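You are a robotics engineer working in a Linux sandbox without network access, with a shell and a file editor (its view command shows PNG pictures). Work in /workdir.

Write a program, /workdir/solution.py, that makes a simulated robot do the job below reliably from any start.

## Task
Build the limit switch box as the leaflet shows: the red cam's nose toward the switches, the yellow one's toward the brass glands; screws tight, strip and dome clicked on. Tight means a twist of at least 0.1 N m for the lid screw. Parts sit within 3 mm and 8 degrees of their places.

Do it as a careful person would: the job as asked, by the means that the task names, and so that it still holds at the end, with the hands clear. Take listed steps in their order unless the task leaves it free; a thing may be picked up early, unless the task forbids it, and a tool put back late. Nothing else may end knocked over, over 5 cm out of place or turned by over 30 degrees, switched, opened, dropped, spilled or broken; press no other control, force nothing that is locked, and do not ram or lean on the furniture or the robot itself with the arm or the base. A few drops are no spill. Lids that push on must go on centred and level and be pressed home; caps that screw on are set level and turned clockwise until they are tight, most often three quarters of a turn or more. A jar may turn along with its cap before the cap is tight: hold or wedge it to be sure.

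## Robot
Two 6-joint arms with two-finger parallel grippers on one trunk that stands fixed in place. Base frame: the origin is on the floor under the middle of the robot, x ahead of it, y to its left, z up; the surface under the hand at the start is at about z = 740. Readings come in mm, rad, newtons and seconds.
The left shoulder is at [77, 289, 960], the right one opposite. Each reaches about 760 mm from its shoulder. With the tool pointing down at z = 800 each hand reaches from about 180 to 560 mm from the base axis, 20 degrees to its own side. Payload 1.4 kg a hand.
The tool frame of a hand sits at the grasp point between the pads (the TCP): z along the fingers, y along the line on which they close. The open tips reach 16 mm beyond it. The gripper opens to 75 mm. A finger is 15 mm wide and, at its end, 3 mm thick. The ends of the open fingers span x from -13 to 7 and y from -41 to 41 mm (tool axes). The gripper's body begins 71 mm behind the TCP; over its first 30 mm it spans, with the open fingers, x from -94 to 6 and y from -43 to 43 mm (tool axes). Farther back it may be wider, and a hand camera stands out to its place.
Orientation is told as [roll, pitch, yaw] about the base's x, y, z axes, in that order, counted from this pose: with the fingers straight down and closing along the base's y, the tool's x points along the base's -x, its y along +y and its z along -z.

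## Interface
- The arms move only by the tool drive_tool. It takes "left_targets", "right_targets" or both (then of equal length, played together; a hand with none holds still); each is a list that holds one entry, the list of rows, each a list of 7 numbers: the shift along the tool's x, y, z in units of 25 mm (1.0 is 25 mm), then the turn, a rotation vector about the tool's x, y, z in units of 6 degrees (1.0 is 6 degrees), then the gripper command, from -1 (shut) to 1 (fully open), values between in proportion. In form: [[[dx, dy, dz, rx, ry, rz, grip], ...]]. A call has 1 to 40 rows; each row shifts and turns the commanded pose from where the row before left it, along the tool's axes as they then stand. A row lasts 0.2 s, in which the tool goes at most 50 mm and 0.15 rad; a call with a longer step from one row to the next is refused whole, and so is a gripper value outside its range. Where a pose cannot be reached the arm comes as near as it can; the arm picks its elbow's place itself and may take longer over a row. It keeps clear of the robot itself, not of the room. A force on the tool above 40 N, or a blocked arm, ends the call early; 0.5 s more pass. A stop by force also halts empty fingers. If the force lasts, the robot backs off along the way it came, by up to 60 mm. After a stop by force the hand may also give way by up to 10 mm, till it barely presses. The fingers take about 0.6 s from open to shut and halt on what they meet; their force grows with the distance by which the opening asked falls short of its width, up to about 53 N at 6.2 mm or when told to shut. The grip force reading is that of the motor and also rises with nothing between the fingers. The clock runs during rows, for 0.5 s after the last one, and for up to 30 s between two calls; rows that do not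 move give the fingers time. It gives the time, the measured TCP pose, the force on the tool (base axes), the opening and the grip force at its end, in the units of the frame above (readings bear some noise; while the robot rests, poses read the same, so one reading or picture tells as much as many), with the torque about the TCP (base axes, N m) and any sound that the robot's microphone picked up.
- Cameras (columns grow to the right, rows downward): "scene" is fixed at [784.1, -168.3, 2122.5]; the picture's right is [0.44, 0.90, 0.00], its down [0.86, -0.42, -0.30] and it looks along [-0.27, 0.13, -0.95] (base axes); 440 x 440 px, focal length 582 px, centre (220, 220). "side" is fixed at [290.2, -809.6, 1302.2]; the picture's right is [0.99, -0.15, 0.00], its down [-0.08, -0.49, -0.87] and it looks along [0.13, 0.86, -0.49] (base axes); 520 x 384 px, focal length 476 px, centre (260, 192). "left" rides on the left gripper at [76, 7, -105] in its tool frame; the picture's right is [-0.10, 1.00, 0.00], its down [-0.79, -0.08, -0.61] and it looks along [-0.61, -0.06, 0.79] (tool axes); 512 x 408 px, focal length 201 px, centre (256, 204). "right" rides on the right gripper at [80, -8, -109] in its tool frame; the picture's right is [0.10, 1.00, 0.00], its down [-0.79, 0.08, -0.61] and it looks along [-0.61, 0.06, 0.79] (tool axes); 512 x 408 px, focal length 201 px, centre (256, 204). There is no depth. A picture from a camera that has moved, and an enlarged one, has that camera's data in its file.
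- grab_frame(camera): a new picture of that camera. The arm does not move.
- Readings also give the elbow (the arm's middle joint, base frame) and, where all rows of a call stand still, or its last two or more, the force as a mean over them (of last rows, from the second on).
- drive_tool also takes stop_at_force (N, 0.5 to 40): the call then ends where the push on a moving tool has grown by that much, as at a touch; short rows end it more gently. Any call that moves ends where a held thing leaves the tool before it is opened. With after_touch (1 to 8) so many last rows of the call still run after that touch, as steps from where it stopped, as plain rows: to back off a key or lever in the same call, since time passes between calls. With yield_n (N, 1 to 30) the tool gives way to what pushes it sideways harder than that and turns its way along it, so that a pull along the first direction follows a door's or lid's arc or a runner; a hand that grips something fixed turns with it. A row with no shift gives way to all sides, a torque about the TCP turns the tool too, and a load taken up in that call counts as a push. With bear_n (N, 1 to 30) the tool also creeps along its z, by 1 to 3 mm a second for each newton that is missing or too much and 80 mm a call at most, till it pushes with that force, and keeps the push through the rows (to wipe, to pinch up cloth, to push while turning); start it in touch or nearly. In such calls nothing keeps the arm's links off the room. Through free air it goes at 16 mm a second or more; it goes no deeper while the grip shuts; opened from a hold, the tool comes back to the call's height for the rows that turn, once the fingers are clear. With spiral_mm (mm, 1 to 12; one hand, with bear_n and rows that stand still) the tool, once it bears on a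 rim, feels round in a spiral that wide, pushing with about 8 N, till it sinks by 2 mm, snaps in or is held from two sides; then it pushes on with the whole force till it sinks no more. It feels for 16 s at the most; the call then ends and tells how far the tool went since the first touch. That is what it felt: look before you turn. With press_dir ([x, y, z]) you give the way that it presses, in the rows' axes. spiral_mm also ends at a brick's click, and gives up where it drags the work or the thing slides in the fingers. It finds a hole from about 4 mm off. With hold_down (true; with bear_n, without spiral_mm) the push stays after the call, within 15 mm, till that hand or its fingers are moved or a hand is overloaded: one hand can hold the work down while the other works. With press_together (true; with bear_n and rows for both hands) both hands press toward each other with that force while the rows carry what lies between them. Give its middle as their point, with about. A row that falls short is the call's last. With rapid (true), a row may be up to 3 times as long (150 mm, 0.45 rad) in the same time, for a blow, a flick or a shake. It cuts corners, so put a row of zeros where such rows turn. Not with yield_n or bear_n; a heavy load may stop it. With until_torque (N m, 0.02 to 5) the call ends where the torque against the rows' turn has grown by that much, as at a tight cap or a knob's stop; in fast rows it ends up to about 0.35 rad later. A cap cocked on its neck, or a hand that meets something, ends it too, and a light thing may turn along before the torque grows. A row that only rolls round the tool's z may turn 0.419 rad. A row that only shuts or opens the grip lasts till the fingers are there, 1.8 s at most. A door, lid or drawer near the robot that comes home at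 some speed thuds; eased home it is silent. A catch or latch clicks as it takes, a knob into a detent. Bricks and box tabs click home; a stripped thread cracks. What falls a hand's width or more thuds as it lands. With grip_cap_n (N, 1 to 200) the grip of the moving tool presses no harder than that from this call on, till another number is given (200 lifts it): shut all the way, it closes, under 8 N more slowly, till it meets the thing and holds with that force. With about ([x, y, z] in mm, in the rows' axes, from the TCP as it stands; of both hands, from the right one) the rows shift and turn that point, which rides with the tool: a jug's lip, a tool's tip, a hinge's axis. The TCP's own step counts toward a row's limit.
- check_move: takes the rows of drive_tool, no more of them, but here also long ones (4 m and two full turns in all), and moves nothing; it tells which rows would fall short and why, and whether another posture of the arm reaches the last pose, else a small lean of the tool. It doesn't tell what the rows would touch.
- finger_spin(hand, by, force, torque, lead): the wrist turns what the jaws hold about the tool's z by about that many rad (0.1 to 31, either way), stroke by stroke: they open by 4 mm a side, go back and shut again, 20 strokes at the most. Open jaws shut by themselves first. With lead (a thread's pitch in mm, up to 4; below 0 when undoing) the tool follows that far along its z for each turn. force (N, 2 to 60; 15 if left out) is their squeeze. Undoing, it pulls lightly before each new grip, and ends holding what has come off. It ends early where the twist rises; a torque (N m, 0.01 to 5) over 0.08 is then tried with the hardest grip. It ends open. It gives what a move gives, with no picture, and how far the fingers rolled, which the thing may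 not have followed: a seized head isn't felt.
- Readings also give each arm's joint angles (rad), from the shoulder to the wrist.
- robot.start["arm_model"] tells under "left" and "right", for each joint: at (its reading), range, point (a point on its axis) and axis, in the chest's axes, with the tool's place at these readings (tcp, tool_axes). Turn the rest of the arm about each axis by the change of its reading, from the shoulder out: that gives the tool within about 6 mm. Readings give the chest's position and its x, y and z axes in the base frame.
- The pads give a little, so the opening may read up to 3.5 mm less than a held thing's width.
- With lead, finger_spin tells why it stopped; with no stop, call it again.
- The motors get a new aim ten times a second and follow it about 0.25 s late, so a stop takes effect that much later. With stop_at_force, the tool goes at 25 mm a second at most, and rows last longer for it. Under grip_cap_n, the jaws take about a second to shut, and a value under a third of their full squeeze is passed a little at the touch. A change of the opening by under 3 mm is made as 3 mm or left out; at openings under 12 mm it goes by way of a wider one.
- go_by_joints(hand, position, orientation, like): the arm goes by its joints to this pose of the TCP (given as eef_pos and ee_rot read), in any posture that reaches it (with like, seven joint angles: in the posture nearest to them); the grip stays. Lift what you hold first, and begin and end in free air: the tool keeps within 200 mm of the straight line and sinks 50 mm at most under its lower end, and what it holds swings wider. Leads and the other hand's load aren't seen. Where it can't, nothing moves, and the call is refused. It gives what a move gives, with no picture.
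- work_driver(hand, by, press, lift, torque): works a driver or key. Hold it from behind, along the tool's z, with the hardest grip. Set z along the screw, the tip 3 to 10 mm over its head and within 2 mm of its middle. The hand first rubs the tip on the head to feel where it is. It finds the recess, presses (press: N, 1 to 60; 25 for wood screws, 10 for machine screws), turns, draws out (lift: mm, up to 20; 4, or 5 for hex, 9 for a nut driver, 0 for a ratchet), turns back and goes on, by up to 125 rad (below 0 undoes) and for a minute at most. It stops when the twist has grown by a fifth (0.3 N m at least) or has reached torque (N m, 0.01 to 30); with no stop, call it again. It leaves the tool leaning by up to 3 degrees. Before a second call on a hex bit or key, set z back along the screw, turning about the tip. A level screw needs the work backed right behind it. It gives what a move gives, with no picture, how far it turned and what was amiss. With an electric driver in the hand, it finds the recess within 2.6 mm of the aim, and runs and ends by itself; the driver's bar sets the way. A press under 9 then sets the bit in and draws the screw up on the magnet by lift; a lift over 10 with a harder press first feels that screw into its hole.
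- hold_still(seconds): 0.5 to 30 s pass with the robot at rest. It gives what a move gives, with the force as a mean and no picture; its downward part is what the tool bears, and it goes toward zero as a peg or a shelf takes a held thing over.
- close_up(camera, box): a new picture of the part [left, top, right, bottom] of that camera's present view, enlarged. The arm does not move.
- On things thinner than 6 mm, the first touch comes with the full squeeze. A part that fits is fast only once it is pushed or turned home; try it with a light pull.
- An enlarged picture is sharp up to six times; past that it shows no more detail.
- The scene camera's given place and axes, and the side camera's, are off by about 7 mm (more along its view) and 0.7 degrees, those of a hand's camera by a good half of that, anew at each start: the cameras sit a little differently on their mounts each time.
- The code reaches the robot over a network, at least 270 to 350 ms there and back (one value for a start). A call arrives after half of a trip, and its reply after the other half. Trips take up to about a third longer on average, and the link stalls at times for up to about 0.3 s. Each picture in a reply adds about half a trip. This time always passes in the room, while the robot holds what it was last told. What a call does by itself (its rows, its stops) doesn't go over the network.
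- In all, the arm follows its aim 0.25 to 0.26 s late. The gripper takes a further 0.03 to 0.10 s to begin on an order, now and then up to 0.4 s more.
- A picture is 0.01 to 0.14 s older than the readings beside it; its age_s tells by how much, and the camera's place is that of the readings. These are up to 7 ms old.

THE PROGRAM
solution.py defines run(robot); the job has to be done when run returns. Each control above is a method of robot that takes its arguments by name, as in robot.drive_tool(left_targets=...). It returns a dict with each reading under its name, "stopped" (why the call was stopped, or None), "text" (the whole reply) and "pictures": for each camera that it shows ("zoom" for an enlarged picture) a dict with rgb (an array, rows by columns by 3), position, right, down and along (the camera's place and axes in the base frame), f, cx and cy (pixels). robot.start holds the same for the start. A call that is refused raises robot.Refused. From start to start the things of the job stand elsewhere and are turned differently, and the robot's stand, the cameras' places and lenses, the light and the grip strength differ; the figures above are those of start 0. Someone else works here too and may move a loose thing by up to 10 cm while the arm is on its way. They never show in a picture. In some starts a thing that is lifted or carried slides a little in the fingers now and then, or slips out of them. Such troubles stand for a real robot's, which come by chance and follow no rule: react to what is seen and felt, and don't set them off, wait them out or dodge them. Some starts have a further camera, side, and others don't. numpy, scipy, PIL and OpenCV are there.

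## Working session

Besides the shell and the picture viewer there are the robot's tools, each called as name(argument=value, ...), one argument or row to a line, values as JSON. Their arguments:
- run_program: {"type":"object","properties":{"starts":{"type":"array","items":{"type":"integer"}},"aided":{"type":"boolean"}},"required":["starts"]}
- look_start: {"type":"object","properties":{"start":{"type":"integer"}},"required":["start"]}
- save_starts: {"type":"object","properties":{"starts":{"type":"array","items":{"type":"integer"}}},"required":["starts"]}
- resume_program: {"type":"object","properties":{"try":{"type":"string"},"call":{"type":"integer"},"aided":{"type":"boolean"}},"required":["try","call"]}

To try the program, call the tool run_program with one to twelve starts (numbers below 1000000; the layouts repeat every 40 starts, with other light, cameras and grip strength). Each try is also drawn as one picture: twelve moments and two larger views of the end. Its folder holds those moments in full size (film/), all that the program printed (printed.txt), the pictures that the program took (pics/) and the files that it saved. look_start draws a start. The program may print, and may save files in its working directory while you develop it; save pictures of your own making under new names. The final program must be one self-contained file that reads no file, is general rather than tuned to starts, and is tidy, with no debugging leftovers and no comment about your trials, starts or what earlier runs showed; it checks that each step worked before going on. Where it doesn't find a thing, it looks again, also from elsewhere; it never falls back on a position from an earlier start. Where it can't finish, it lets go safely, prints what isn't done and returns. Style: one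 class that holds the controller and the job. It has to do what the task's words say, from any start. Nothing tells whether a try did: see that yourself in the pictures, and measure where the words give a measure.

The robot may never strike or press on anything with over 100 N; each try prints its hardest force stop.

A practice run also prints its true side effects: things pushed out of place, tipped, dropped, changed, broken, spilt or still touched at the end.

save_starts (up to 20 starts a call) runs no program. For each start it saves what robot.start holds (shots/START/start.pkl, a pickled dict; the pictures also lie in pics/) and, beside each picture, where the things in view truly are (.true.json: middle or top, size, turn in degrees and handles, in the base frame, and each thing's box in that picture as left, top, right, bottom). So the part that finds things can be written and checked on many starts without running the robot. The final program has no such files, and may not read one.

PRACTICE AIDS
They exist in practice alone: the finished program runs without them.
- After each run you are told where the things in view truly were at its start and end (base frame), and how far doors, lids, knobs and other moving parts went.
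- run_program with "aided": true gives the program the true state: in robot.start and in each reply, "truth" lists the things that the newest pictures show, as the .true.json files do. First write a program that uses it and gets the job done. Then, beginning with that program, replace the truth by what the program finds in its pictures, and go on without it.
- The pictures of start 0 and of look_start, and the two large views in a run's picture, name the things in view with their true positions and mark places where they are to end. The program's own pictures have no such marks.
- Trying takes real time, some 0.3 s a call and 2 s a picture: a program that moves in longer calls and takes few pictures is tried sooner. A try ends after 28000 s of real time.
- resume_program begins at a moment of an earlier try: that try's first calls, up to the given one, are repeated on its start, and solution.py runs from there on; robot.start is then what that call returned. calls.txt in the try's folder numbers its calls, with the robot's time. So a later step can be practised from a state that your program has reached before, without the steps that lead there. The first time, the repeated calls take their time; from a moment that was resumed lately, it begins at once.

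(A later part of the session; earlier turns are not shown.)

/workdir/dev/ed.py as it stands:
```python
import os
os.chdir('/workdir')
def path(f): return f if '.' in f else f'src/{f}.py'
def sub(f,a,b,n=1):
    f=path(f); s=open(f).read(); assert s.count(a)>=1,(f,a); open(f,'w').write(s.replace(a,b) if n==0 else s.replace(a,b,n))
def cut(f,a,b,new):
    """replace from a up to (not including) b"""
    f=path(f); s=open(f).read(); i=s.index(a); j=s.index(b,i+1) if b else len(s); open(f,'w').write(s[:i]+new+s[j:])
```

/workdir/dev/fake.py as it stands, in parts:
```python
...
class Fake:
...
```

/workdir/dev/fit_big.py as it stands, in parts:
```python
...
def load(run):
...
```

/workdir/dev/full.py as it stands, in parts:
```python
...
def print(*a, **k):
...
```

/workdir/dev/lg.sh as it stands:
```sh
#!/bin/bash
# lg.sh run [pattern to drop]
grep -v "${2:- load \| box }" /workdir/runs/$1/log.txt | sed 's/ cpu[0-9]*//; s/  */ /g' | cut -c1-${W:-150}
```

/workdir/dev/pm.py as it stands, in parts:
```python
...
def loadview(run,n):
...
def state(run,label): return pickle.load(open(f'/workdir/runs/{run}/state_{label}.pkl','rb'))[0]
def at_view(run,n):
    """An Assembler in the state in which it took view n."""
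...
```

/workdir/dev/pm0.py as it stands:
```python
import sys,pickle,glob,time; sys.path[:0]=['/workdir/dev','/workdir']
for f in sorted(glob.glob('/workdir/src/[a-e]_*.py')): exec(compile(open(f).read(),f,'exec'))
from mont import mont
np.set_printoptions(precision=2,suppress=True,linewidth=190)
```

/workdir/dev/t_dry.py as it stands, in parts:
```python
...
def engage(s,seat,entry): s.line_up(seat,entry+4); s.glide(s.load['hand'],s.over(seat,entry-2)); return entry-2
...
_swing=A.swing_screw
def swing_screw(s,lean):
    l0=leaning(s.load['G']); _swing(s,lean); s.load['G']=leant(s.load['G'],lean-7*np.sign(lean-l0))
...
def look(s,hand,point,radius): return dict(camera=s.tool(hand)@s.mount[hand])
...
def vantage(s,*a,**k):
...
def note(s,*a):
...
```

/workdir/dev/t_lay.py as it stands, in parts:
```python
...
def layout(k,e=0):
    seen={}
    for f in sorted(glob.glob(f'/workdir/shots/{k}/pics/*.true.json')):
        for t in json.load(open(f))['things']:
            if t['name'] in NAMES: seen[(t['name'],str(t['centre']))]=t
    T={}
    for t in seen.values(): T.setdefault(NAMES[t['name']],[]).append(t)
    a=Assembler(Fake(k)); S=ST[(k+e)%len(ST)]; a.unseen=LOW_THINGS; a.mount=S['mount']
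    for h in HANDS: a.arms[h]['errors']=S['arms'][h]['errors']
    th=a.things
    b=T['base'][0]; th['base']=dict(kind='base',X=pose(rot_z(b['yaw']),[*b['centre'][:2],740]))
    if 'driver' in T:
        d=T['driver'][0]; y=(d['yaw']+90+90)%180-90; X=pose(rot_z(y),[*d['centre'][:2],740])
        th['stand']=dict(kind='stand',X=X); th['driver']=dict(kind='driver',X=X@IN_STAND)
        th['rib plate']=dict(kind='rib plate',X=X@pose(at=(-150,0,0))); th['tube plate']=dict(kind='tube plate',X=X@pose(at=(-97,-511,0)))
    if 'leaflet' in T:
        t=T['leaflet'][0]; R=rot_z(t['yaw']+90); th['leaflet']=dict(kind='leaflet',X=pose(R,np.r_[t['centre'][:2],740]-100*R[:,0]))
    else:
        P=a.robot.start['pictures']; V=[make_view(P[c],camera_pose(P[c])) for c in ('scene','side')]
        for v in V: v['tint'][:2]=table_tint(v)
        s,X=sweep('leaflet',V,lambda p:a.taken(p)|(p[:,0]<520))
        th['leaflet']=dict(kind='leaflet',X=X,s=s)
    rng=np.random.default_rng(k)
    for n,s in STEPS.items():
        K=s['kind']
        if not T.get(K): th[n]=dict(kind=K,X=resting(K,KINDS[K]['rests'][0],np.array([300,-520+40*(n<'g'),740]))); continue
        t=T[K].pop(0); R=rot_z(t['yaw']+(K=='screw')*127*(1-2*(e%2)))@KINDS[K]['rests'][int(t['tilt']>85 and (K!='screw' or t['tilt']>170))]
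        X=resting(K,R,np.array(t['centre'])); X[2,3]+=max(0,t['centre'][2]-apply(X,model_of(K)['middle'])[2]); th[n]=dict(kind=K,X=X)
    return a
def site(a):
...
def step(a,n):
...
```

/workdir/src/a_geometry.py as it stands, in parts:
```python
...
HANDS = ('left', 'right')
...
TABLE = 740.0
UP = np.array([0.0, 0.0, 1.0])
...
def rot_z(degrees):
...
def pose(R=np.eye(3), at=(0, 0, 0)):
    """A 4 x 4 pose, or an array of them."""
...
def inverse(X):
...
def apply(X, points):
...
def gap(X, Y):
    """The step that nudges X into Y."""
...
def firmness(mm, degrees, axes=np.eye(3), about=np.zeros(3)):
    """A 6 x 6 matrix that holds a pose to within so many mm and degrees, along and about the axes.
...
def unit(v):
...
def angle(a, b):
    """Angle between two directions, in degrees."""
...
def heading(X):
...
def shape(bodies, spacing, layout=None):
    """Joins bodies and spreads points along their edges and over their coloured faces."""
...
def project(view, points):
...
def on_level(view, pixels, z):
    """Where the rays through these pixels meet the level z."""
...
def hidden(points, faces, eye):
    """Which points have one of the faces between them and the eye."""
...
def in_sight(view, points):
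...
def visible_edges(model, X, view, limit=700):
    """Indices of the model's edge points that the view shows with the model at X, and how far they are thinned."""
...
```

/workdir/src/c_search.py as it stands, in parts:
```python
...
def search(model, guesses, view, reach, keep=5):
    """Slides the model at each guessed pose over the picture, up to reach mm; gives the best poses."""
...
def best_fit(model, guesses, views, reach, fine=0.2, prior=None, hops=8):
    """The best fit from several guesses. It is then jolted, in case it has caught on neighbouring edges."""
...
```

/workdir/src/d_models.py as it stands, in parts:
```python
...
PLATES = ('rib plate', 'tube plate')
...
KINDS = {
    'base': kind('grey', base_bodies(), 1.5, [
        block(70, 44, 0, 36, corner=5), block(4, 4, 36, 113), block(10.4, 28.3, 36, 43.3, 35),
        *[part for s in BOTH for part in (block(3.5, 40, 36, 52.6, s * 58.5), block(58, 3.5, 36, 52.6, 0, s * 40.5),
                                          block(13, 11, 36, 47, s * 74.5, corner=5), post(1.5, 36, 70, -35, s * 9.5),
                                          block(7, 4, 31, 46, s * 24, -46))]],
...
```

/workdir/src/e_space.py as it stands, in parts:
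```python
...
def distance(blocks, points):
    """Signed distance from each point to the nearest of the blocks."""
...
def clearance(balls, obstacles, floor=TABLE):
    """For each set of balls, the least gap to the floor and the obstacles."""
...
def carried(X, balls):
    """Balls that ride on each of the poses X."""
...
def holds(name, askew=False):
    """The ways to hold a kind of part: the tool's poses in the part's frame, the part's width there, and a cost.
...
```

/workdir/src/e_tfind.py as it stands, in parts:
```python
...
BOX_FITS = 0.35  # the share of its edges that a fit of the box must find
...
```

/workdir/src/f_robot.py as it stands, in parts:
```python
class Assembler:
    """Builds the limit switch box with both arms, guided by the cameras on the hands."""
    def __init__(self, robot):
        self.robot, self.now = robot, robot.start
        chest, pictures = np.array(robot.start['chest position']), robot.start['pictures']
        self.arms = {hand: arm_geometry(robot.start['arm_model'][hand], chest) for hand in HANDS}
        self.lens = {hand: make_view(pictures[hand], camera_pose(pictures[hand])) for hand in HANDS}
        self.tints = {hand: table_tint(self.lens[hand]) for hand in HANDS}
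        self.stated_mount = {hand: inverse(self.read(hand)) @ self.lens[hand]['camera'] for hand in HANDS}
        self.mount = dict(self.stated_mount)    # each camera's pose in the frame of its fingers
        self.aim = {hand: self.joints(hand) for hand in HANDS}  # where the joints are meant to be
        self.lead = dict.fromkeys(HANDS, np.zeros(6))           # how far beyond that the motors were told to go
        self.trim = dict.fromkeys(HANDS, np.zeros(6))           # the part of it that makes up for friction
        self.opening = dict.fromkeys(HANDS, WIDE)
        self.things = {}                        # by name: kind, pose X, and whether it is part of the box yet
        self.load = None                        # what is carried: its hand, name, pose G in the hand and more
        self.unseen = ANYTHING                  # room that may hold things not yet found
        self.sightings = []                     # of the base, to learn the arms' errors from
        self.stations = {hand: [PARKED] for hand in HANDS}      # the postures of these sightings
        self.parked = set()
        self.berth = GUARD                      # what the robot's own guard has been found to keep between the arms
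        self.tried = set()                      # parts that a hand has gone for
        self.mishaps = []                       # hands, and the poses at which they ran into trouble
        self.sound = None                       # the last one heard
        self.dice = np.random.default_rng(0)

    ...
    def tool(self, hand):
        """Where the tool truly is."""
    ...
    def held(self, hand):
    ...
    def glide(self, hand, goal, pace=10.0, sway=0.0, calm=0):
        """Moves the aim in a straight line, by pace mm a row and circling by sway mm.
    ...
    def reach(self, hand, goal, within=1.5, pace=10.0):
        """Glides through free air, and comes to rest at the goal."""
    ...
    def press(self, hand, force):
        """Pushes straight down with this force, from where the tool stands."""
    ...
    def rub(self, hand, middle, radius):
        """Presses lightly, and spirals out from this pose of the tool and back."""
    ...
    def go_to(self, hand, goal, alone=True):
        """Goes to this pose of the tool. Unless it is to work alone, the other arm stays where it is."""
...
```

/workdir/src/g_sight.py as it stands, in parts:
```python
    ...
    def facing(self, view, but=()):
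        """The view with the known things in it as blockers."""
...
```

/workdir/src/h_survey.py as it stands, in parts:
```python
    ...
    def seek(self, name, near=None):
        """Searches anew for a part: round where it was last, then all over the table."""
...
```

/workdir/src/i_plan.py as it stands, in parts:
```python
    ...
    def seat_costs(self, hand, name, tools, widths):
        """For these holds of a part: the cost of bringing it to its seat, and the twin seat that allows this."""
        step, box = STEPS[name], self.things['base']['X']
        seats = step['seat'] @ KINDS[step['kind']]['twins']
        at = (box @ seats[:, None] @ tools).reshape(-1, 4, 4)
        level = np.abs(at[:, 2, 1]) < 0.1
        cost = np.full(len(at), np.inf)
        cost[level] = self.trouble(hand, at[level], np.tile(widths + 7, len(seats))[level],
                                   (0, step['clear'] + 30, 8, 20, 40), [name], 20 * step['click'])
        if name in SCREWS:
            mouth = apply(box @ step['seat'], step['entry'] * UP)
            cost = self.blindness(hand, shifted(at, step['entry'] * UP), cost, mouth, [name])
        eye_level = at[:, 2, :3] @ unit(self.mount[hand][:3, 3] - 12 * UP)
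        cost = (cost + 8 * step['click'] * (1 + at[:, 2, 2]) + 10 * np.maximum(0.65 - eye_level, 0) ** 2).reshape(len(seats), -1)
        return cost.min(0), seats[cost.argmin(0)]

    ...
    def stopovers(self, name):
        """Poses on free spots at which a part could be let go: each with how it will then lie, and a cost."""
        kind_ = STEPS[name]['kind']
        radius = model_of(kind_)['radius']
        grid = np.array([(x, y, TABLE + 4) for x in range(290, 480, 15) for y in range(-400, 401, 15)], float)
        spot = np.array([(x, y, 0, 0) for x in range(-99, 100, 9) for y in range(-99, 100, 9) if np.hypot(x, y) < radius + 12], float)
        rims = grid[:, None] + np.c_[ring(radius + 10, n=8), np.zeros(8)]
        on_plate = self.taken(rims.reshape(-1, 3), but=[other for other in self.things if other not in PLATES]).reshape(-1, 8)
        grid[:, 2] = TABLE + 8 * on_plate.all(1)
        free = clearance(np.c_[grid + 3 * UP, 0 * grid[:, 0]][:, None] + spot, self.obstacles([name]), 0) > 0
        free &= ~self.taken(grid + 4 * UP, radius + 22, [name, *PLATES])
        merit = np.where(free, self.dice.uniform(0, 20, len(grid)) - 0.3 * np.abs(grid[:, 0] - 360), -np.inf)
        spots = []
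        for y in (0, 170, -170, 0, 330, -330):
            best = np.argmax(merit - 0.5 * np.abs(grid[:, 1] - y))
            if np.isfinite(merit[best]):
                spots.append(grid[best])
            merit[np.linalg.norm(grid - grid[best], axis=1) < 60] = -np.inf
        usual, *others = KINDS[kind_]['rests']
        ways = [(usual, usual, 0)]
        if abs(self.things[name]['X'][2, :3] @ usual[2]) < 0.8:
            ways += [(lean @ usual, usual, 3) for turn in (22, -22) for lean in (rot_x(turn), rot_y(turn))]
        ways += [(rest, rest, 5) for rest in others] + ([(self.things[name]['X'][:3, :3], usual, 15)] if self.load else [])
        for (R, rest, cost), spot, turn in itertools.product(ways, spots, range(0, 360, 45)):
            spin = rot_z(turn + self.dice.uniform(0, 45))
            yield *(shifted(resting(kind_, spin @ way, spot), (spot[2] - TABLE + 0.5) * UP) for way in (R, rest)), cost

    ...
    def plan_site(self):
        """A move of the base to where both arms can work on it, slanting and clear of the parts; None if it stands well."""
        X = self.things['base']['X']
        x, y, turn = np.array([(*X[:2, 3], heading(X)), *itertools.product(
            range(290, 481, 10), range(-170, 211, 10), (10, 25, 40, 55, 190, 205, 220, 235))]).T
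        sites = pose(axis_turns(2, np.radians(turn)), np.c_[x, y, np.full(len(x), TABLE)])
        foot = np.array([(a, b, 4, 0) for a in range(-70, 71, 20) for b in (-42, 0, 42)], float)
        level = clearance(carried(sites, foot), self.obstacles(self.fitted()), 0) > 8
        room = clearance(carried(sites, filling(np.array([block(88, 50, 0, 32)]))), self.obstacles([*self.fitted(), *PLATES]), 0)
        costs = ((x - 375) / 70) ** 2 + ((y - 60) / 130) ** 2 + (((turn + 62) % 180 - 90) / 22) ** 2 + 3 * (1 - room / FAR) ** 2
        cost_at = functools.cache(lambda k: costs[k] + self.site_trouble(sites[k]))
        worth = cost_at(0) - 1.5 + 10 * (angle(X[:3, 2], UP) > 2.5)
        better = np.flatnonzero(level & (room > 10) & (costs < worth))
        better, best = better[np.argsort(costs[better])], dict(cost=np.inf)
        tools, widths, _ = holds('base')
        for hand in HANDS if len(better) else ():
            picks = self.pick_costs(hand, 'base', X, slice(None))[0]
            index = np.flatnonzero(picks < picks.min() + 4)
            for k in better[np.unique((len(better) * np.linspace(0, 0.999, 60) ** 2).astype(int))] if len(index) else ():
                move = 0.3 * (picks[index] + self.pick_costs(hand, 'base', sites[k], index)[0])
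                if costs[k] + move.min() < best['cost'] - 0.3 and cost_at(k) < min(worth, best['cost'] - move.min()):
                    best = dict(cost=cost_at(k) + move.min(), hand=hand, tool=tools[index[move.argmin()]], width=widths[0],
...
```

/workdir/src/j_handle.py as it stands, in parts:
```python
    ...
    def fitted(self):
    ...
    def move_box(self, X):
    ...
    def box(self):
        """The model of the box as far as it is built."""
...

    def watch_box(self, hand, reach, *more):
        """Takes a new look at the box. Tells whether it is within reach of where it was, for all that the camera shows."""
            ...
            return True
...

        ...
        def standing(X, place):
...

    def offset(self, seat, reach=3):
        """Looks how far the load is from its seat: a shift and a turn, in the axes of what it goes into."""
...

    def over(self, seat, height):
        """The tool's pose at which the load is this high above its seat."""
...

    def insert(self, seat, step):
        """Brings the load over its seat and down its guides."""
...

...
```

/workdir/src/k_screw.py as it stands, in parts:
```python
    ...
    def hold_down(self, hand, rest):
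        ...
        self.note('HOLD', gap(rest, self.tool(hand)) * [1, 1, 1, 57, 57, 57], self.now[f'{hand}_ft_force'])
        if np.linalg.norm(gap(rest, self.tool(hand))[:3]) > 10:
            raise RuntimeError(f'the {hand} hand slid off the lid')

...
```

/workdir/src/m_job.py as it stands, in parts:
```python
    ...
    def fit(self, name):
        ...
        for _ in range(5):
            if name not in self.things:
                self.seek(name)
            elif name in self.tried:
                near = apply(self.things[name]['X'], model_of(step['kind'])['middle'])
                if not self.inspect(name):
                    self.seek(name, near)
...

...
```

```bash
cd /workdir; grep -n "^def \|^[A-Z_, ]* = " src/a_geometry.py src/b_arm.py src/c_search.py | cut -d: -f3- | cut -c1-150; cat src/e_tfind.py
```

```text
HANDS = ('left', 'right')
BOTH = (-1, 1)
TABLE = 740.0
UP = np.array([0.0, 0.0, 1.0])
DOWN = np.diag([-1.0, 1.0, -1.0])       # tool axes with the fingers straight down
def rot(vector):
def rot_x(degrees):
def rot_y(degrees):
def rot_z(degrees):
def rotvec(R):
def pose(R=np.eye(3), at=(0, 0, 0)):
    X = np.zeros(np.broadcast_shapes(np.shape(R)[:-2], np.shape(at)[:-1]) + (4, 4))
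def inverse(X):
def apply(X, points):
def shifted(X, by):
def nudged(X, step):
def gap(X, Y):
def size(step, lever):
def firmness(mm, degrees, axes=np.eye(3), about=np.zeros(3)):
    J = np.kron(np.eye(2), axes.T)
def loosened(firm, mm, degrees):
def unit(v):
def cross(a, b):
def angle(a, b):
def swing(a, b):
def heading(X):
def ring(radius, x=0.0, y=0.0, n=24):
def rect(half_x, half_y, x=0.0, y=0.0, corner=0.0, n=5):
def loft(*levels, colour=None, at=None, weight=1.0):
    V = np.array([np.c_[outline, np.full(len(outline), z)] for outline, z in levels])
    W = np.roll(V, -1, 1)
    N = unit(cross(W[1:] - V[:-1], V[1:] - W[:-1]))
def fan(outline):
def prism(outline, low, high, **options):
def turned(*profile, x=0.0, y=0.0, n=32, **options):
def mark(outline, z, colour=None, at=None, weight=1.0):
    V = np.c_[outline, np.full(len(outline), z + 0.14 * bool(colour))]
def placed(body, at):
def block(half_x, half_y, low, high, x=0.0, y=0.0, corner=0.0):
def post(radius, low, high, x=0.0, y=0.0):
def face_normals(faces):
def spread(sizes, count):
def shape(bodies, spacing, layout=None):
def camera_pose(picture):
def make_view(picture, camera):
def moved_view(view, X):
def project(view, points):
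def rays(view, pixels):
def on_level(view, pixels, z):
def in_frame(view, pixels, margin=0):
def hidden(points, faces, eye):
    F = faces - eye
    P = (points - eye).astype(np.float32)
def in_sight(view, points):
def visible_edges(model, X, view, limit=700):
def find_steps(view, pixels, normals, reach, keep=4):
def match_edges(model, X, view, reach, limit=700):
def edge_errors(match, points, width):
def fit_pose(model, X, views, reach, fine=0.2, prior=None, limit=700):
                J = np.c_[slope, cross(points - X[:3, 3], slope)]
USUAL_SAG = np.array([0, 0.05, 0.1, 0.3, 0.2, 0.3])     # degrees per unit of weight moment
STIFFNESS = np.array([78, 78, 80, 13, 9.5, 9]) * 1e3    # N mm per rad by which a joint is off its aim
def arm_geometry(model, chest):
def axis_turns(axis, angles):
    R = np.zeros(np.shape(angles) + (3, 3))
def forward(arm, q):
    R = (axis_turns(2, q[..., 0]) @ axis_turns(1, pitch - np.pi) @ axis_turns(0, q[..., 4])
def joint_room(arm, q):
def backward(arm, X, limited=True):
    M = axis_turns(2, -turn) @ X[..., :3, :3] @ DOWN
def weight_moments(arm, q):
def joint_errors(arm, q):
def true_pose(arm, read):
def motor_joints(arm, X):
def wind_up(arm, q):
def circling(radii):
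def calibrate(arms, sightings, base):
        B = nudged(base, np.r_[values[-4:-1], 0, 0, np.radians(values[-1])])
COLOURS = dict(table=((-0.07, 0.01), (-0.21, -0.11), (-0.7, 0.4)), plate=((-0.3, -0.14), (0.12, 0.33), (-1, 1)),
def looking_at(view, point, radius, scale):
    R = swing(axes[:, 2], point - eye) @ axes
def edge_maps(view):
def likeness(view, colour):
def search(model, guesses, view, reach, keep=5):
def best_fit(model, guesses, views, reach, fine=0.2, prior=None, hops=8):
def visible_spots(model, X, view, limit=200):
def colour_match(model, X, view):


# ---------------------------------------------------------------- finding things on the table

SMALL = 50.0     # things of a lesser radius may lie any way up
BOX_FITS = 0.35  # the share of its edges that a fit of the box must find


def table_tint(view):
    """How far this camera's picture of the table is off the table's usual colour."""
    red, green, blue = view['image'].reshape(-1, 3).T
    off = np.c_[red - green, blue - green] - np.mean(COLOURS['table'][:2], 1)
    tint = np.zeros(2)
    for spread_ in (0.1, 0.06, 0.04):
        weight = np.exp(-0.5 * (((off - tint) / [spread_, 1.5 * spread_]) ** 2).sum(1)) * (green > np.median(green) - 0.3)
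        tint = weight @ off / (weight.sum() + 1e-3 * len(weight))
    return tint


def resting(name, R, place):
    """The pose of a thing that lies on the table turned by R, with its middle over this place."""
    model = model_of(name)
    return pose(R, [*(place - R @ model['middle'])[:2], TABLE - (model['point'] @ R[2]).min()])


def unspun(name, X, like):
    """A round thing's pose X, spun about its own axis till it is turned most like the rotation like."""
    return pose(swing(like[:3, 2], X[:3, 2]) @ like[:3, :3], X[:3, 3]) if len(KINDS[name]['twins']) > 4 else X


def leads(name, view, centre, reach):
    """Places within reach of the centre where the view shows a patch of this kind's colour and size."""
    model, colour = model_of(name), KINDS[name]['colour']
    spots = apply(resting(name, KINDS[name]['rests'][0], centre), model['spot'][model['colour'] == colour])
    extent = np.sqrt(np.var(spots, 0).sum())
    pitch = extent / 5
    steps = np.arange(-reach - 3 * extent, reach + 3 * extent, pitch)
    grid = np.stack(np.broadcast_arrays(*np.meshgrid(centre[0] + steps, centre[1] + steps), spots[:, 2].mean() + 6), -1)
    blur = 0.4 * pitch * view['f'] / np.linalg.norm(centre - view['camera'][:3, 3])

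    def level(like):
        return cv2.remap(cv2.GaussianBlur(like, (0, 0), blur), project(view, grid).astype(np.float32), None, cv2.INTER_LINEAR)

    like = level(likeness(view, colour))
    heat = cv2.GaussianBlur(like, (0, 0), 2.5) - 0.8 * cv2.GaussianBlur(like, (0, 0), 7)
    if model['radius'] < SMALL:
        band = np.abs(np.hypot(*np.mgrid[-12:13, -12:13]) - 10) < 2
        ground = level(np.maximum(likeness(view, 'table'), likeness(view, 'plate')))
        heat *= cv2.filter2D(ground, -1, band / band.sum()) ** 3
    peak = (heat == cv2.dilate(heat, np.ones((9, 9)))) & (heat > 0.04) & (np.abs(grid - centre)[..., :2].max(-1) < reach)
    return list(zip(heat[peak], grid[peak]))


def judge(name, X, views):
    """How well a pose fits the views.

    First its quality, about 1 for a good fit: the share of its edges and colours that are found.
    Then its evidence, for choosing between poses of one thing: how much of the pictures it explains.
    """
    model, marks = model_of(name), []
    for view in views:
        match = match_edges(model, X, view, 3 * model['fine'], 250)
        if match:
            points = apply(X, model['point'][match['index']])
            found = edge_errors(match, points, 1.5 * model['fine'])[3]
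            along = model['tangent'][match['index']] @ X[:3, :3].T
            length = match['weight'] * np.linalg.norm(cross(along, unit(points - view['camera'][:3, 3])), axis=1)
            length *= model['spacing'] * match['stride'] / (10 * model['radius'])
            shown = in_sight(view, apply(X, model['point'][::len(model['point']) // 60])).mean()
            colours = 0.3 * colour_match(model, X, view)
            marks.append((found @ length / length.sum() + colours, (found - 0.4) @ length + colours * shown, shown))
    if not marks:
        return 0.0, -1.0
    quality, evidence, shown = np.array(marks).T
    return quality @ shown / (shown.sum() + 1e-6) * min(1.0, 0.4 + shown.max()), evidence.sum() / len(views)


def recognise(name, view, place, reach):
    """The best fit in one view of a thing that lies about this place: its evidence and pose."""
    model, best = model_of(name), (-1.0, None)
    small = model['radius'] < SMALL
    for number, rest in enumerate(KINDS[name]['rests']):
        round_ = len(KINDS[name]['twins']) > 4 and abs(rest[2, 2]) > 0.99
        guesses = [resting(name, rot_z(turn) @ rest, place) for turn in range(0, 1 if round_ else 360, 15 if small else 10)]
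        level = apply(guesses[0], model['middle'])[2]
        for X in search(model, guesses, view, reach, 3 if small else 6):
            R = rot_z(heading(X @ pose(rest.T))) @ rest
            X = resting(name, R, on_level(view, project(view, apply(X, model['middle'])), level))
            prior = X, firmness([30, 30, 6], [12, 12, 30] if small else [2, 2, 20])
            X = fit_pose(model, X, [view], 0.2 * model['radius'], 2 * model['fine'], prior, 150)[0]
            best = max(best, (judge(name, X, [view])[1] - 0.04 * (number > 0), X), key=lambda fit: fit[0])
    return best


def sweep(name, views, taken):
    """Finds a large flat thing that stands about square to the robot: its colour ends at its outline."""
    rim, pitch = shape(KINDS[name]['bodies'][:1], 20)['point'], 8
    inward = 14 * unit(rim.mean(0) - rim)
    grid = np.stack(np.meshgrid(np.arange(100.0, 1050, pitch), np.arange(-750.0, 750, pitch), TABLE), -1)[:, :, 0]
    likes = [cv2.GaussianBlur(likeness(view, KINDS[name]['colour']), (0, 0), 2) - 0.5 for view in views]
    free = ~taken(grid.reshape(-1, 3) + 4 * UP).reshape(grid.shape[:2])

    @functools.cache
    def mosaic(height):
        seen = np.array([cv2.remap(like, project(view, grid + height * UP).astype(np.float32), None, cv2.INTER_LINEAR)
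                         for like, view in zip(likes, views)])
        return seen.sum(0) / np.maximum((seen != 0).sum(0), 1)

    def total(points):
        return sum(np.roll(mosaic(10 * round(z / 10)), (-round(y / pitch), -round(x / pitch)), (0, 1)) for x, y, z in points)

    turns = [rot_z(turn) for turn in range(-24, 25, 4)]
    scores = np.array([(total((rim + inward) @ R.T) - total((rim - inward) @ R.T)) * free for R in turns]) / len(rim)
    turn, row, column = np.unravel_index(scores.argmax(), scores.shape)
    X = pose(turns[turn], grid[row, column])
    return scores.max(), fit_pose(model_of(name), X, views, 12, 2, (X, firmness([10, 10, 1], [0.3, 0.3, 3])), 150)[0]


def track(model, X, firm, view, reach):
    """Finds a thing anew in a view, within reach mm of where it was. Returns its pose, score and firmness."""
    guesses = [X] + search(model, [X], view, reach, 1)
    X, score, H = best_fit(model, guesses, [view], min(reach, 0.2 * model['radius']), model['fine'], (X, firm), 4)
    return X, score, firm + H / 4


def swung_screw(G, view):
    """A screw's pose G in the fingers, swung about its head till it fits the view."""
    model, tool = model_of('screw'), view['tool']

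    def fit(X):
        X = fit_pose(model, X, [view], 2, model['fine'], (X, firmness([1, 0.5, 1], [2, 4, 2], tool[:3, :3], HEAD * X[:3, 2])))[0]
        lean = leaning(inverse(tool) @ X)
        return sum(judge('screw', X, [view])) - min(0.01 * abs(lean - leaning(G)), 0.1), lean

    return leant(G, max(fit(tool @ leant(G, leaning(G) + turn)) for turn in range(-119, 120, 7))[1])


def identify(name, X, views):
    """Which way a thing lies, about where X puts it. Returns the quality, pose and firmness of the best fit."""
    model, fits = model_of(name), []
    place, about_middle = apply(X, model['middle']), pose(at=model['middle'])
    guesses = [X] + [recognise(name, view, place, 0.5 * model['radius'] + 8)[1] for view in views]
    guesses = [Y @ about_middle @ pose(turn) @ inverse(about_middle)
               for Y in guesses if Y is not None for turn in KINDS[name]['likes']]
    for number, Y in enumerate(guesses):
        if all(size(gap(Y @ twin, earlier), 40) > 8 for earlier in guesses[:number] for twin in KINDS[name]['twins']):
            firm, marks = firmness(6, 15), []
            for view in (*views, views[0]):
                Y, _, firm = track(model, Y, loosened(firm, 1.5, 0.7), view, 9)
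                marks.append(judge(name, Y, [view]))
            quality, evidence = np.array(marks[1:]).T
            fits.append((evidence.mean() - 0.03 * (Y[2, 2] < 0.7), quality.min(), Y, firm))
    return max(fits, key=lambda fit: fit[0])[1:]
```

```bash
cd /workdir/dev; cat > e_tmp.py <<'EOF'
from ed import *
sub('e_tfind',"def track(",'''def table_edge(views, places):
    """The table's near edge, as a pose whose x leads onto the table: the line before the places at which the floor gives way to it."""
    pitch = 8
    grid = np.stack(np.meshgrid(np.arange(0.0, 560, pitch), np.arange(-600.0, 600, pitch), TABLE), -1)[:, :, 0]
    rises = np.zeros(grid.shape[:2], np.float32)
    for view in views:
        light = cv2.remap(cv2.GaussianBlur(view['image'][..., 0], (0, 0), 2), project(view, grid).astype(np.float32), None, cv2.INTER_LINEAR)
        light[~in_sight(view, grid.reshape(-1, 3)).reshape(light.shape)] = np.nan
        rises[:, 2:-2] = np.fmax(rises[:, 2:-2], np.minimum(light[:, 4:] - light[:, :-4], 0.4))
    edges = [pose(rot_z(turn), (x, 0, TABLE)) for x in range(0, 480, pitch) for turn in range(-24, 25)]
    line = np.outer(np.arange(-560.0, 560, pitch), [0, 1, 0])

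    def rise(edge):
        cells = (apply(edge, line) - grid[0, 0])[None, :, :2] / pitch
        return cv2.remap(rises, cells.astype(np.float32), None, cv2.INTER_LINEAR).mean() - (apply(inverse(edge), places)[:, 0] < 0).sum()

    return max(edges, key=rise)


def track(''')
EOF
python3 e_tmp.py; export OMP_NUM_THREADS=1 OPENBLAS_NUM_THREADS=1; cat > /tmp/a.py <<'EOF'
import sys; sys.path.insert(0,'/workdir/dev')
from pm import *
import os
for d in sorted(glob.glob('/workdir/runs/038_*')+glob.glob('/workdir/runs/042_*')):
    if not os.path.exists(d+'/state_find_the_parts.pkl'): continue
    run=d.split('/')[-1]; n0=pickle.load(open(d+'/state_find_the_driver.pkl','rb'))[1]; S=state(run,'find_the_parts')
    ns=[n for n in sorted(int(f[-8:-4]) for f in glob.glob(d+'/views/*.pkl')) if n>n0][:21]
    V=[]
    for n in ns:
        a,v=at_view(run,n)
        if v['radius']==125: V.append(a.facing(v))
    t0=time.time(); P=np.array([t['X'][:3,3] for t in S['things'].values()]); E=table_edge(V,P)
    st=S['things']['stand']['X']
    print(run,E[0,3],round(heading(E)),'stand yaw',round(heading(st)),'dist',*[apply(inverse(E),S['things'][k]['X'][:3,3])[0].round() for k in ('stand',*PLATES) if k in S['things']],'nearest',apply(inverse(E),P)[:,0].min().round(),f'{time.time()-t0:.1f}s')
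EOF
python3 /tmp/a.py
```

```text
038_start69 216.0 4 stand yaw -177 dist 358.0 209.0 258.0 nearest 65.0 0.2s
038_start70 176.0 -2 stand yaw 175 dist 356.0 205.0 232.0 nearest 83.0 0.2s
038_start71 304.0 4 stand yaw -176 dist 353.0 202.0 258.0 nearest 59.0 0.2s
038_start72 192.0 -7 stand yaw -7 dist 348.0 198.0 253.0 nearest 38.0 0.2s
038_start74 280.0 2 stand yaw 3 dist 352.0 201.0 261.0 nearest 49.0 0.2s
038_start75 232.0 4 stand yaw 4 dist 348.0 195.0 252.0 nearest 87.0 0.2s
038_start76 176.0 4 stand yaw 5 dist 336.0 186.0 244.0 nearest 54.0 0.2s
038_start77 168.0 0 stand yaw -5 dist 335.0 187.0 201.0 nearest 44.0 0.2s
038_start78 304.0 -5 stand yaw 176 dist 351.0 200.0 264.0 nearest 64.0 0.2s
038_start79 272.0 -3 stand yaw -3 dist 350.0 199.0 252.0 nearest 41.0 0.2s
038_start86 184.0 4 stand yaw 4 dist 343.0 191.0 246.0 nearest 44.0 0.2s
042_start81 208.0 1 stand yaw -179 dist 341.0 189.0 254.0 nearest 36.0 0.2s
042_start82 192.0 4 stand yaw -173 dist 320.0 169.0 251.0 nearest 59.0 0.2s
042_start83 168.0 0 stand yaw 0 dist 342.0 188.0 243.0 nearest 48.0 0.2s
042_start84 168.0 0 stand yaw -2 dist 347.0 196.0 232.0 nearest 64.0 0.2s
042_start85 232.0 -6 stand yaw -6 dist 353.0 202.0 252.0 nearest 64.0 0.2s
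042_start87 280.0 1 stand yaw -179 dist 350.0 197.0 252.0 nearest 63.0 0.2s
042_start88 224.0 -5 stand yaw 175 dist 346.0 194.0 248.0 nearest 74.0 0.2s
042_start89 304.0 3 stand yaw -176 dist 355.0 204.0 263.0 nearest 45.0 0.2s
042_start91 216.0 -5 stand yaw 175 dist 356.0 205.0 262.0 nearest 59.0 0.2s
```

```bash
cd /workdir/dev; cat > e_tmp.py <<'EOF'
from ed import *
sub('e_tfind','''    """The table's near edge, as a pose whose x leads onto the table: the line before the places at which the floor gives way to it."""''',
'''    """The line before all the places at which the dark floor gives way to the table, as a pose whose x leads onto it."""''')
sub('e_tfind',"""        light = cv2.remap(cv2.GaussianBlur(view['image'][..., 0], (0, 0), 2), project(view, grid).astype(np.float32), None, cv2.INTER_LINEAR)
""","""        light = sampled(cv2.GaussianBlur(view['image'][..., 0], (0, 0), 2), project(view, grid))
""")
sub('e_tfind',"""        cells = (apply(edge, line) - grid[0, 0])[None, :, :2] / pitch
        return cv2.remap(rises, cells.astype(np.float32), None, cv2.INTER_LINEAR).mean() - (apply(inverse(edge), places)[:, 0] < 0).sum()
""","""        fallen = apply(inverse(edge), places)[:, 0] < 0
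        return sampled(rises, (apply(edge, line) - grid[0, 0])[None, :, :2] / pitch).mean() - fallen.sum()
""")
sub('e_tfind',"return cv2.remap(cv2.GaussianBlur(like, (0, 0), blur), project(view, grid).astype(np.float32), None, cv2.INTER_LINEAR)","return sampled(cv2.GaussianBlur(like, (0, 0), blur), project(view, grid))")
sub('e_tfind',"""np.array([cv2.remap(like, project(view, grid + height * UP).astype(np.float32), None, cv2.INTER_LINEAR)
                         for like, view in zip(likes, views)])""","np.array([sampled(like, project(view, grid + height * UP)) for like, view in zip(likes, views)])")
sub('e_tfind',"def table_tint(",'''def sampled(image, pixels):
    return cv2.remap(image, pixels.astype(np.float32), None, cv2.INTER_LINEAR)


def table_tint(''')
sub('e_tfind',"def unspun(",'''def standing(X):
    """The pose X, set level on the table."""
    return pose(rot_z(heading(X)), [*X[:2, 3], TABLE])


def unspun(''')
sub('f_robot',"        self.sightings = []  ","        self.edge = None                        # of the table\n        self.sightings = []  ")
sub('h_survey',"""            if name not in self.things:
                self.seek(name)
""","""            if name not in self.things:
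                self.seek(name)
        self.edge = table_edge([self.facing(view) for view, *_ in cells], [thing['X'][:3, 3] for thing in self.things.values()])
        self.note('edge', self.edge[0, 3], heading(self.edge))
""")
sub('i_plan',"for x in range(290, 480, 15) for y","for x in range(290, 510, 15) for y")
sub('i_plan',"        merit = np.where(free,","        free &= apply(inverse(self.edge), grid)[:, 0] > max(radius, 55)\n        merit = np.where(free,")
sub('i_plan',"        room = clearance(carried(sites, filling","        level &= carried(inverse(self.edge) @ sites, foot)[..., 0].min(1) > 0\n        room = clearance(carried(sites, filling")
# box watching
cut('j_handle',"    def watch_box(","    def offset(",'''    def watch_box(self, hand, reach, *more, unseen=True):
        """Takes a new look at the box. Tells whether it is within reach of where it was, or unseen if it is hidden."""
        before, model = self.things['base']['X'], self.box()
        views = [self.facing(view, self.fitted()) for view in (self.look(hand, apply(before, 55 * UP), 92 + reach), *more)]
        if len(visible_edges(model, before, views[0], 5000)[0]) < 100:
            return unseen
        level = standing(before @ pose(at=55 * UP))
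        prior = level, firmness([0.4 * reach, 0.4 * reach, 1.5], [0.5, 0.5, 0.15 * reach], about=55 * UP)
        X, score, _ = best_fit(model, [before, level], views, reach, 0.25, prior, 3 if reach > 4 else 0)
        found = score > BOX_FITS and angle(X[:3, 2], UP) < 4 and abs(X[2, 3] - TABLE) < 9
        self.note('box', score, gap(before, X) * [1, 1, 1, 57, 57, 57], X[2, 3] - TABLE, angle(X[:3, 2], UP))
        if found:
            self.move_box(X)
        return found or reach < 12 and self.watch_box(hand, 12, *more)

    def find_box(self):
        """Looks for the box anew from high above, round where it was. Returns the hand that has found it."""
        before, model = standing(self.things['base']['X']), self.box()
        for attempt in range(6):
            self.move_box(before)
            middle, wanted = apply(before, 50 * UP), unit([*self.dice.normal(0, 0.4, 2), -1])
            hand = self.vantage([hand for hand in HANDS if attempt > 3 or not self.held(hand)], middle, 300 + 15 * attempt,
                                lambda along, q: -3 * along @ wanted, list(self.things))
            if hand:
                view, most = self.facing(self.look(hand, middle, 210 + 20 * attempt), self.fitted()), 50 if attempt < 2 else 180
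                guesses = search(model, [before @ pose(rot_z(turn)) for turn in range(-most, most, 10)], view, 120 + 20 * attempt, 4)
                guesses = [standing(pose(X[:3, :3], on_level(view, project(view, apply(X, 50 * UP)), TABLE + 50))) for X in guesses]
                X = best_fit(model, [before, *guesses], [view], 10, 0.8, (before, firmness([200, 200, 5], [4, 4, 360])), 3)[0]
                self.move_box(X)
                if self.watch_box(hand, 12, unseen=False):
                    return hand
        self.move_box(before)
        raise LookupError('the box was lost from sight')

''')
sub('i_plan',"(0, step['clear'] + 30, 8, 20, 40), [name], 20 * step['click'])","(-2.5 * step['click'], step['clear'] + 30, 8, 20, 40), [name], 20 * step['click'])")
sub('i_plan',"        eye_level = at","""        if name == 'lid':
            eyes = (inverse(box) @ at @ self.mount[hand])[:, :3, 3]
            cost += 3 * np.maximum(1 - distance(KINDS['lid']['blocks'][:1], eyes * [1, 1, 0]) / 45, 0) ** 2
        eye_level = at""")
sub('i_plan',"cost + 8 * step['click']","cost + 14 * step['click']")
cut('j_handle',"    def insert(","    def swing_screw(",'''    def lower(self, seat, step):
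        """Works the load down its guides."""
        hand, jams = self.load['hand'], 0
        height = self.engage(seat, step['entry'])
        while height > 1.2:
            self.glide(hand, self.over(seat, max(height - 18, -3)), 1.6, 1.2 + 0.5 * jams)
            before, height = height, self.offset(seat)[2]
            if height > before - 1:
                if height < step['play'] + 0.3 * jams:
                    break
                jams += 1
                self.glide(hand, self.over(seat, height + 3), 3)
                if jams > 3:
                    raise RuntimeError(f"the {self.load['name']} did not go down")
                self.rub(hand, self.over(seat, height - 1), 1.2 + 0.7 * jams)

    def press_home(self, seat):
        """Presses ever harder till the load snaps in, then tries it with a light pull. Tells whether it holds."""
        hand = self.load['hand']
        for force in (9, 14, 18, 22, 27, 33):
            self.press(hand, force)
            self.note('press', force, self.now[f'{hand}_ft_force'])
            if self.sound == 'snap':
                break
        self.press(hand, force / 3)
        self.press(hand, 1)
        self.offset(seat)
        if self.sound == 'snap':
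            self.press(hand, -3)
            return self.offset(seat)[2] < 3 and self.sound == 'snap'
        return False

    def insert(self, seat, step):
        """Brings the load over its seat and home."""
        hand, name, self.sound = self.load['hand'], self.load['name'], None
        self.go_to(hand, self.over(seat, step['clear'] + 30))
        self.offset(seat, 8)
        self.reach(hand, self.over(seat, step['clear'] + 10), 3)
        self.offset(seat)
        for _ in range(2):
            self.lower(seat, step)
            if not step['click'] or self.press_home(seat):
                return
            self.glide(hand, self.over(seat, step['entry'] + 4), 3, 1)
        raise RuntimeError(f'the {name} did not click home')

''')
sub('k_screw',"        if np.linalg.norm(gap(rest, self.tool(hand))[:3]) > 10:","        if np.abs(self.tool(hand) - rest)[:3, 3].max() > 13:")
sub('dev/t_lay.py',"    if 'leaflet' in T:","    a.edge=th['stand']['X']@pose(at=(-350,0,0)) if 'driver' in T else pose(at=(200,0,740))\n    if 'leaflet' in T:")
EOF
python3 e_tmp.py; sed -n '/^def gap/,/^def unit/p' ../src/a_geometry.py;  sed -n '/^def best_fit/,/^def visible_spots/p' ../src/c_search.py; f(){ echo "== $1"; W=150 ./lg.sh 042_start$1 " load \| box \|SLID" | awk -F'[][ ]+' -v a=$2 -v b=$3 '{n=$2+0} n>=a && n<=b' | sed 's/drive_tool {} None//' | cut -c1-${4:-110}; }; f 81 530 580; f 83 480 520
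```

```text
def gap(X, Y):
    """The step that nudges X into Y."""
    return np.r_[Y[:3, 3] - X[:3, 3], rotvec(Y[:3, :3] @ X[:3, :3].T)]


def size(step, lever):
    """How far a step moves a point that lies lever mm from the origin, roughly."""
    return float(np.linalg.norm(np.r_[step[:3], lever * step[3:]]))


def firmness(mm, degrees, axes=np.eye(3), about=np.zeros(3)):
    """A 6 x 6 matrix that holds a pose to within so many mm and degrees, along and about the axes.

    The mm hold for the point to which about leads from the pose's origin.
    """
    J = np.kron(np.eye(2), axes.T)
    J[:3, 3:] = cross(about, axes.T)
    return J.T @ np.diag(np.r_[mm * np.ones(3), np.radians(degrees) * np.ones(3)] ** -2) @ J


def loosened(firm, mm, degrees):
    """A firmness, after errors of so many mm and degrees have been added."""
    return np.linalg.inv(np.linalg.inv(firm) + np.linalg.inv(firmness(mm, degrees)))


def unit(v):
def best_fit(model, guesses, views, reach, fine=0.2, prior=None, hops=8):
    """The best fit from several guesses. It is then jolted, in case it has caught on neighbouring edges."""
    def rough(X, far):
        X, score, H = fit_pose(model, X, views, far, 2.5 * fine, prior, 200)
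        strain = gap(X, prior[0]) @ prior[1] @ gap(X, prior[0]) if prior else 0
        return X, score - 0.004 * strain, H

    X, score, H = max((rough(X, reach) for X in guesses), key=lambda fit: fit[1])
    dice = np.random.default_rng(0)
    levers = np.r_[1, 1, 1, np.full(3, np.sqrt(np.var(model['point'], 0).sum()))]
    for hop in range(hops if score > 0 else 0):
        firm, ways = np.linalg.eigh(H / np.outer(levers, levers))
        jolt = ways @ (dice.normal(size=6) / np.sqrt(firm / firm[-1] + 0.04)) / levers * reach / 5
        X, score, H = max((X, score, H), rough(nudged(X, jolt), reach * 0.6), key=lambda fit: fit[1])
    return fit_pose(model, X, views, 5 * fine, fine, prior)


def visible_spots(model, X, view, limit=200):
== 81
[530 1171s] UPEND 35.0 23.69 [-0.98 -0.1 12.26]
[531 1174s] firm 9.5 48.5 0.99 1.1
[534 1177s] OFFSET [-0.58 1.08 56.37 0.53 1.67 0.01] [0.6, 0.0, 1.1]
[537 1183s] OFFSET [ 0.06 0.17 34.94 -0.27 0.4 -0.06] [-0.1, 0.0, -1.0]
[540 1189s] OFFSET [-0.26 0.49 14.07 -0.1 -0.08 -0.24] [-0.9, 0.0, -0.3]
[544 1199s] OFFSET [ 0.9 -0.38 2.51 -0.03 -1.65 0.21] [-0.1, -0.1, 0.2]
[547 1205s] OFFSET [ 0.09 0.15 2.12 0.19 -0.33 0.35] [-0.4, 0.4, 1.0]
[552 1212s] CONFIRM first screw 1.17 [-0.2 -0.5 1.27 -0.15 0.42 0.09]
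[552 1212s] STATE first_screw
[552 1212s] PLAN second screw left 6.28 False 11.0 75.0
 [554] drive_tool {'grip_cap_n': 200} None 
[555 1223s] watch second screw 0.78 1.3 [ 0.46 0.16 -0.03]
[557 1228s] watch second screw 0.85 0.33 [-0.63 -0.66 0.74]
[559 1233s] watch second screw 0.84 0.5 [-0.22 0.03 -0.14]
[561 1239s] grip second screw 10.2 11.0 6.6 [-0.14 -0.61 -0.15]
[563 1243s] sag [-0.62 0.62 -4.37 0.54 0.03 -0.37] [0.7, -0.5, -0.4]
[564 1243s] MISHAP the second screw sits badly in the fingers
[574 1269s] lower 5 6.75 [-0.9, -0.2, 0.5]
[575 1271s] lower 2 3.52 [0.6, -0.2, 1.0]
[576 1274s] lower -1 0.32 [-0.6, 0.4, 0.6]
[577 1276s] lower -4 -2.05 [-0.6, 0.5, 1.0]
[578 1278s] lower -7 -2.59 [0.5, -0.4, 3.8]
== 83
[480 1072s] CONFIRM strip 1.09 [ 0.05 -0.06 0.62 -0.48 0.54 -0.18]
[480 1072s] STATE strip
[480 1072s] SITE 1.19 inf [368.77 -60.34] -155.37 [368.77 -60.34] -155.37
[480 1072s] STATE set_the_base_within_reach_of_the_driver
[480 1072s] PLAN lid right 0.37 False 55 15.0
 [483] drive_tool {'grip_cap_n': 200} None 
[484 1090s] watch lid 0.98 0.26 [-1.21 -0.18 -0.32]
[486 1095s] watch lid 0.99 0.27 [0.42 1.17 0.45]
[488 1099s] watch lid 0.98 0.14 [ 0.22 -0.3 0.05]
[490 1106s] grip lid 53.4 55 52.8 [-0.16 0.02 -0.59]
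 [492] drive_tool {} stopped in row 5 (right hand): the held thing left the tool; the commanded pose is now th
[492 1110s] MISHAP the lid slipped out of the fingers
[504 1129s] CONFIRM lid 0.31 [-0.63 0.23 -0.98 -0.19 1.18 -1.56]
[507 1135s] CONFIRM lid 0.51 [ 0.83 -0.96 -2.14 -2.53 -1.23 0.1 ]
[510 1139s] CONFIRM lid 0.41 [-1.22 0.2 -1.15 -0.65 0.47 -0.15]
[515 1156s] inspect lid 0.95 [ 490.77 -372.33 773.24] -32.97 4.74
[515 1156s] PLAN lid right 0.3 False 55 0.0
 [518] drive_tool {'grip_cap_n': 200} None 
[519 1173s] watch lid 1.01 0.63 [-1.38 0.95 -0.32]
```

```bash
cd /workdir/dev; grep -H "slipped out\|heard: thud" ../runs/0[34]*/log.txt | cut -c9-150; export OMP_NUM_THREADS=1 OPENBLAS_NUM_THREADS=1; cat > /tmp/a.py <<'EOF'
import sys; sys.path.insert(0,'/workdir/dev')
from pm import *
import fake
run='042_start89'
fake.Assembler.note=lambda s,*a:print(*a)
B=None
for n,reach in ((573,8),(576,3),(577,12),(580,3),(584,3)):
    a,v=at_view(run,n)
    if B is not None: a.move_box(B)
    a.look=lambda *x:v
    print(n,a.watch_box(v['hand'],reach,loadview(run,n-1-(n==577)))); B=a.things['base']['X']; print(B[:3,3])
EOF
python3 /tmp/a.py; (python3 t_dry.py 9 31 38 > /tmp/dryA.txt 2>&1 &); python3 t_dry.py 49 34 7 39 | cut -c1-300; cut -c1-300 /tmp/dryA.txt
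```

```text
031_start0/log.txt:[257 562s cpu35] MISHAP the base slipped out of the fingers
031_start0/log.txt:[354 766s cpu40] MISHAP the base slipped out of the fingers
035_start41/log.txt:[175 409s cpu35] MISHAP the base slipped out of the fingers
035_start44/log.txt:[799 1668s cpu93] MISHAP the second screw slipped out of the fingers
035_start50/log.txt:[206 480s cpu35] MISHAP the lower switch slipped out of the fingers
042_start83/log.txt:[492 1110s cpu109] MISHAP the lid slipped out of the fingers
042_start89/log.txt:   [679] drive_tool {} None heard: thud, thud
042_start89/log.txt:   [1418] drive_tool {} None heard: thud, thud
box 0.5294618914535287 [-4.4   2.91 -1.42 -0.03 -0.75  0.22] -0.04023707348608241 0.7716533095861424
573 True
[363.44 -59.07 739.96]
box 0.413734872021751 [-2.09  2.46  0.48  0.17  0.45  0.15] 0.4371677023685834 0.41460347493859534
576 True
[361.36 -56.61 740.44]
box 0.7635884231646553 [-4.93 -1.1  -2.55  0.82  0.25 -0.32] -2.108375799459054 0.461809333785395
577 True
[356.42 -57.71 737.89]
box 0.6593631138275557 [ 0.74 -0.15  1.79 -0.28 -0.81  0.33] -0.3167791043243824 0.614193175675843
580 True
[357.17 -57.86 739.68]
box 0.6982129220737588 [-0.71 -0.91 -0.74 -0.07  0.57 -0.08] -1.0606526413760093 0.0599788391220101
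584 True
[356.45 -58.77 738.94]
49 cells21 The box is built. vant [66, 0] calls 473 1306s cpu 98s
34 cells21 The box is built. vant [64, 0] calls 411 1160s cpu 32s
7 cells21 The box is built. vant [64, 0] calls 402 1119s cpu 32s
39 cells21 The box is built. vant [66, 0] calls 449 1234s cpu 48s
9 cells21 The box is built. vant [64, 0] calls 447 1242s cpu 96s
31 cells21 !no grip takes the lower switch to its seat@thin reach !no grip takes the lower switch to its seat@thin reach !no grip takes the lower switch to its seat@thin reach !no grip takes the lower switch to its seat@thin reach !no grip takes the lower switch to its seat@thin reach !no grip takes
38 cells21 The box is built. vant [64, 0] calls 412 1138s cpu 50s
```

```bash
cd /workdir/dev; export OMP_NUM_THREADS=1 OPENBLAS_NUM_THREADS=1; grep SITE ../runs/038_start71/log.txt; cat > /tmp/a.py <<'EOF'
import sys; sys.path.insert(0,'/workdir/dev')
from t_lay import *
fake.Assembler.note=lambda s,*a:print(*a)
a=layout(31); print(a.edge[:2,3],heading(a.edge)); print({k:t['X'][:2,3].round().tolist() for k,t in a.things.items()}); print(site(a))
EOF
python3 /tmp/a.py; python3 ../mont.py /tmp/v.png 2 1.5 ../shots/31/pics/000_scene.png $(ls ../runs/038_start71/film/*.png | sed -n 7p)
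```

```text
[163 336s cpu36] SITE 43.18 1.66 [604.76  10.03] 89.58 [340. 170.] 25.0
[190 402s cpu38] SITE 1.09 inf [340.48 170.08] 25.14 [340.48 170.08] 25.14
[502 957s cpu62] SITE 1.1 inf [338.98 170.94] 25.2 [338.98 170.94] 25.2
[276.85 304.59] 4.0
{'base': [598.0, 10.0], 'stand': [626.0, 329.0], 'driver': [626.0, 329.0], 'rib plate': [476.0, 319.0], 'tube plate': [565.0, -188.0], 'leaflet': [711.0, 177.0], 'lower switch': [496.0, 352.0], 'spacer': [472.0, 212.0], 'upper switch': [438.0, 288.0], 'red cam': [658.0, 175.0], 'yellow cam': [584.0, 198.0], 'strip': [435.0, 34.0], 'lid': [593.0, -215.0], 'first screw': [464.0, -29.0], 'second screw': [384.0, 100.0], 'drum': [463.0, -156.0], 'dome': [361.0, -101.0]}
SITE 41.98472103321254 inf [598.  10.] 89.0 [598.  10.] 89.0
 [598,10,89]
```

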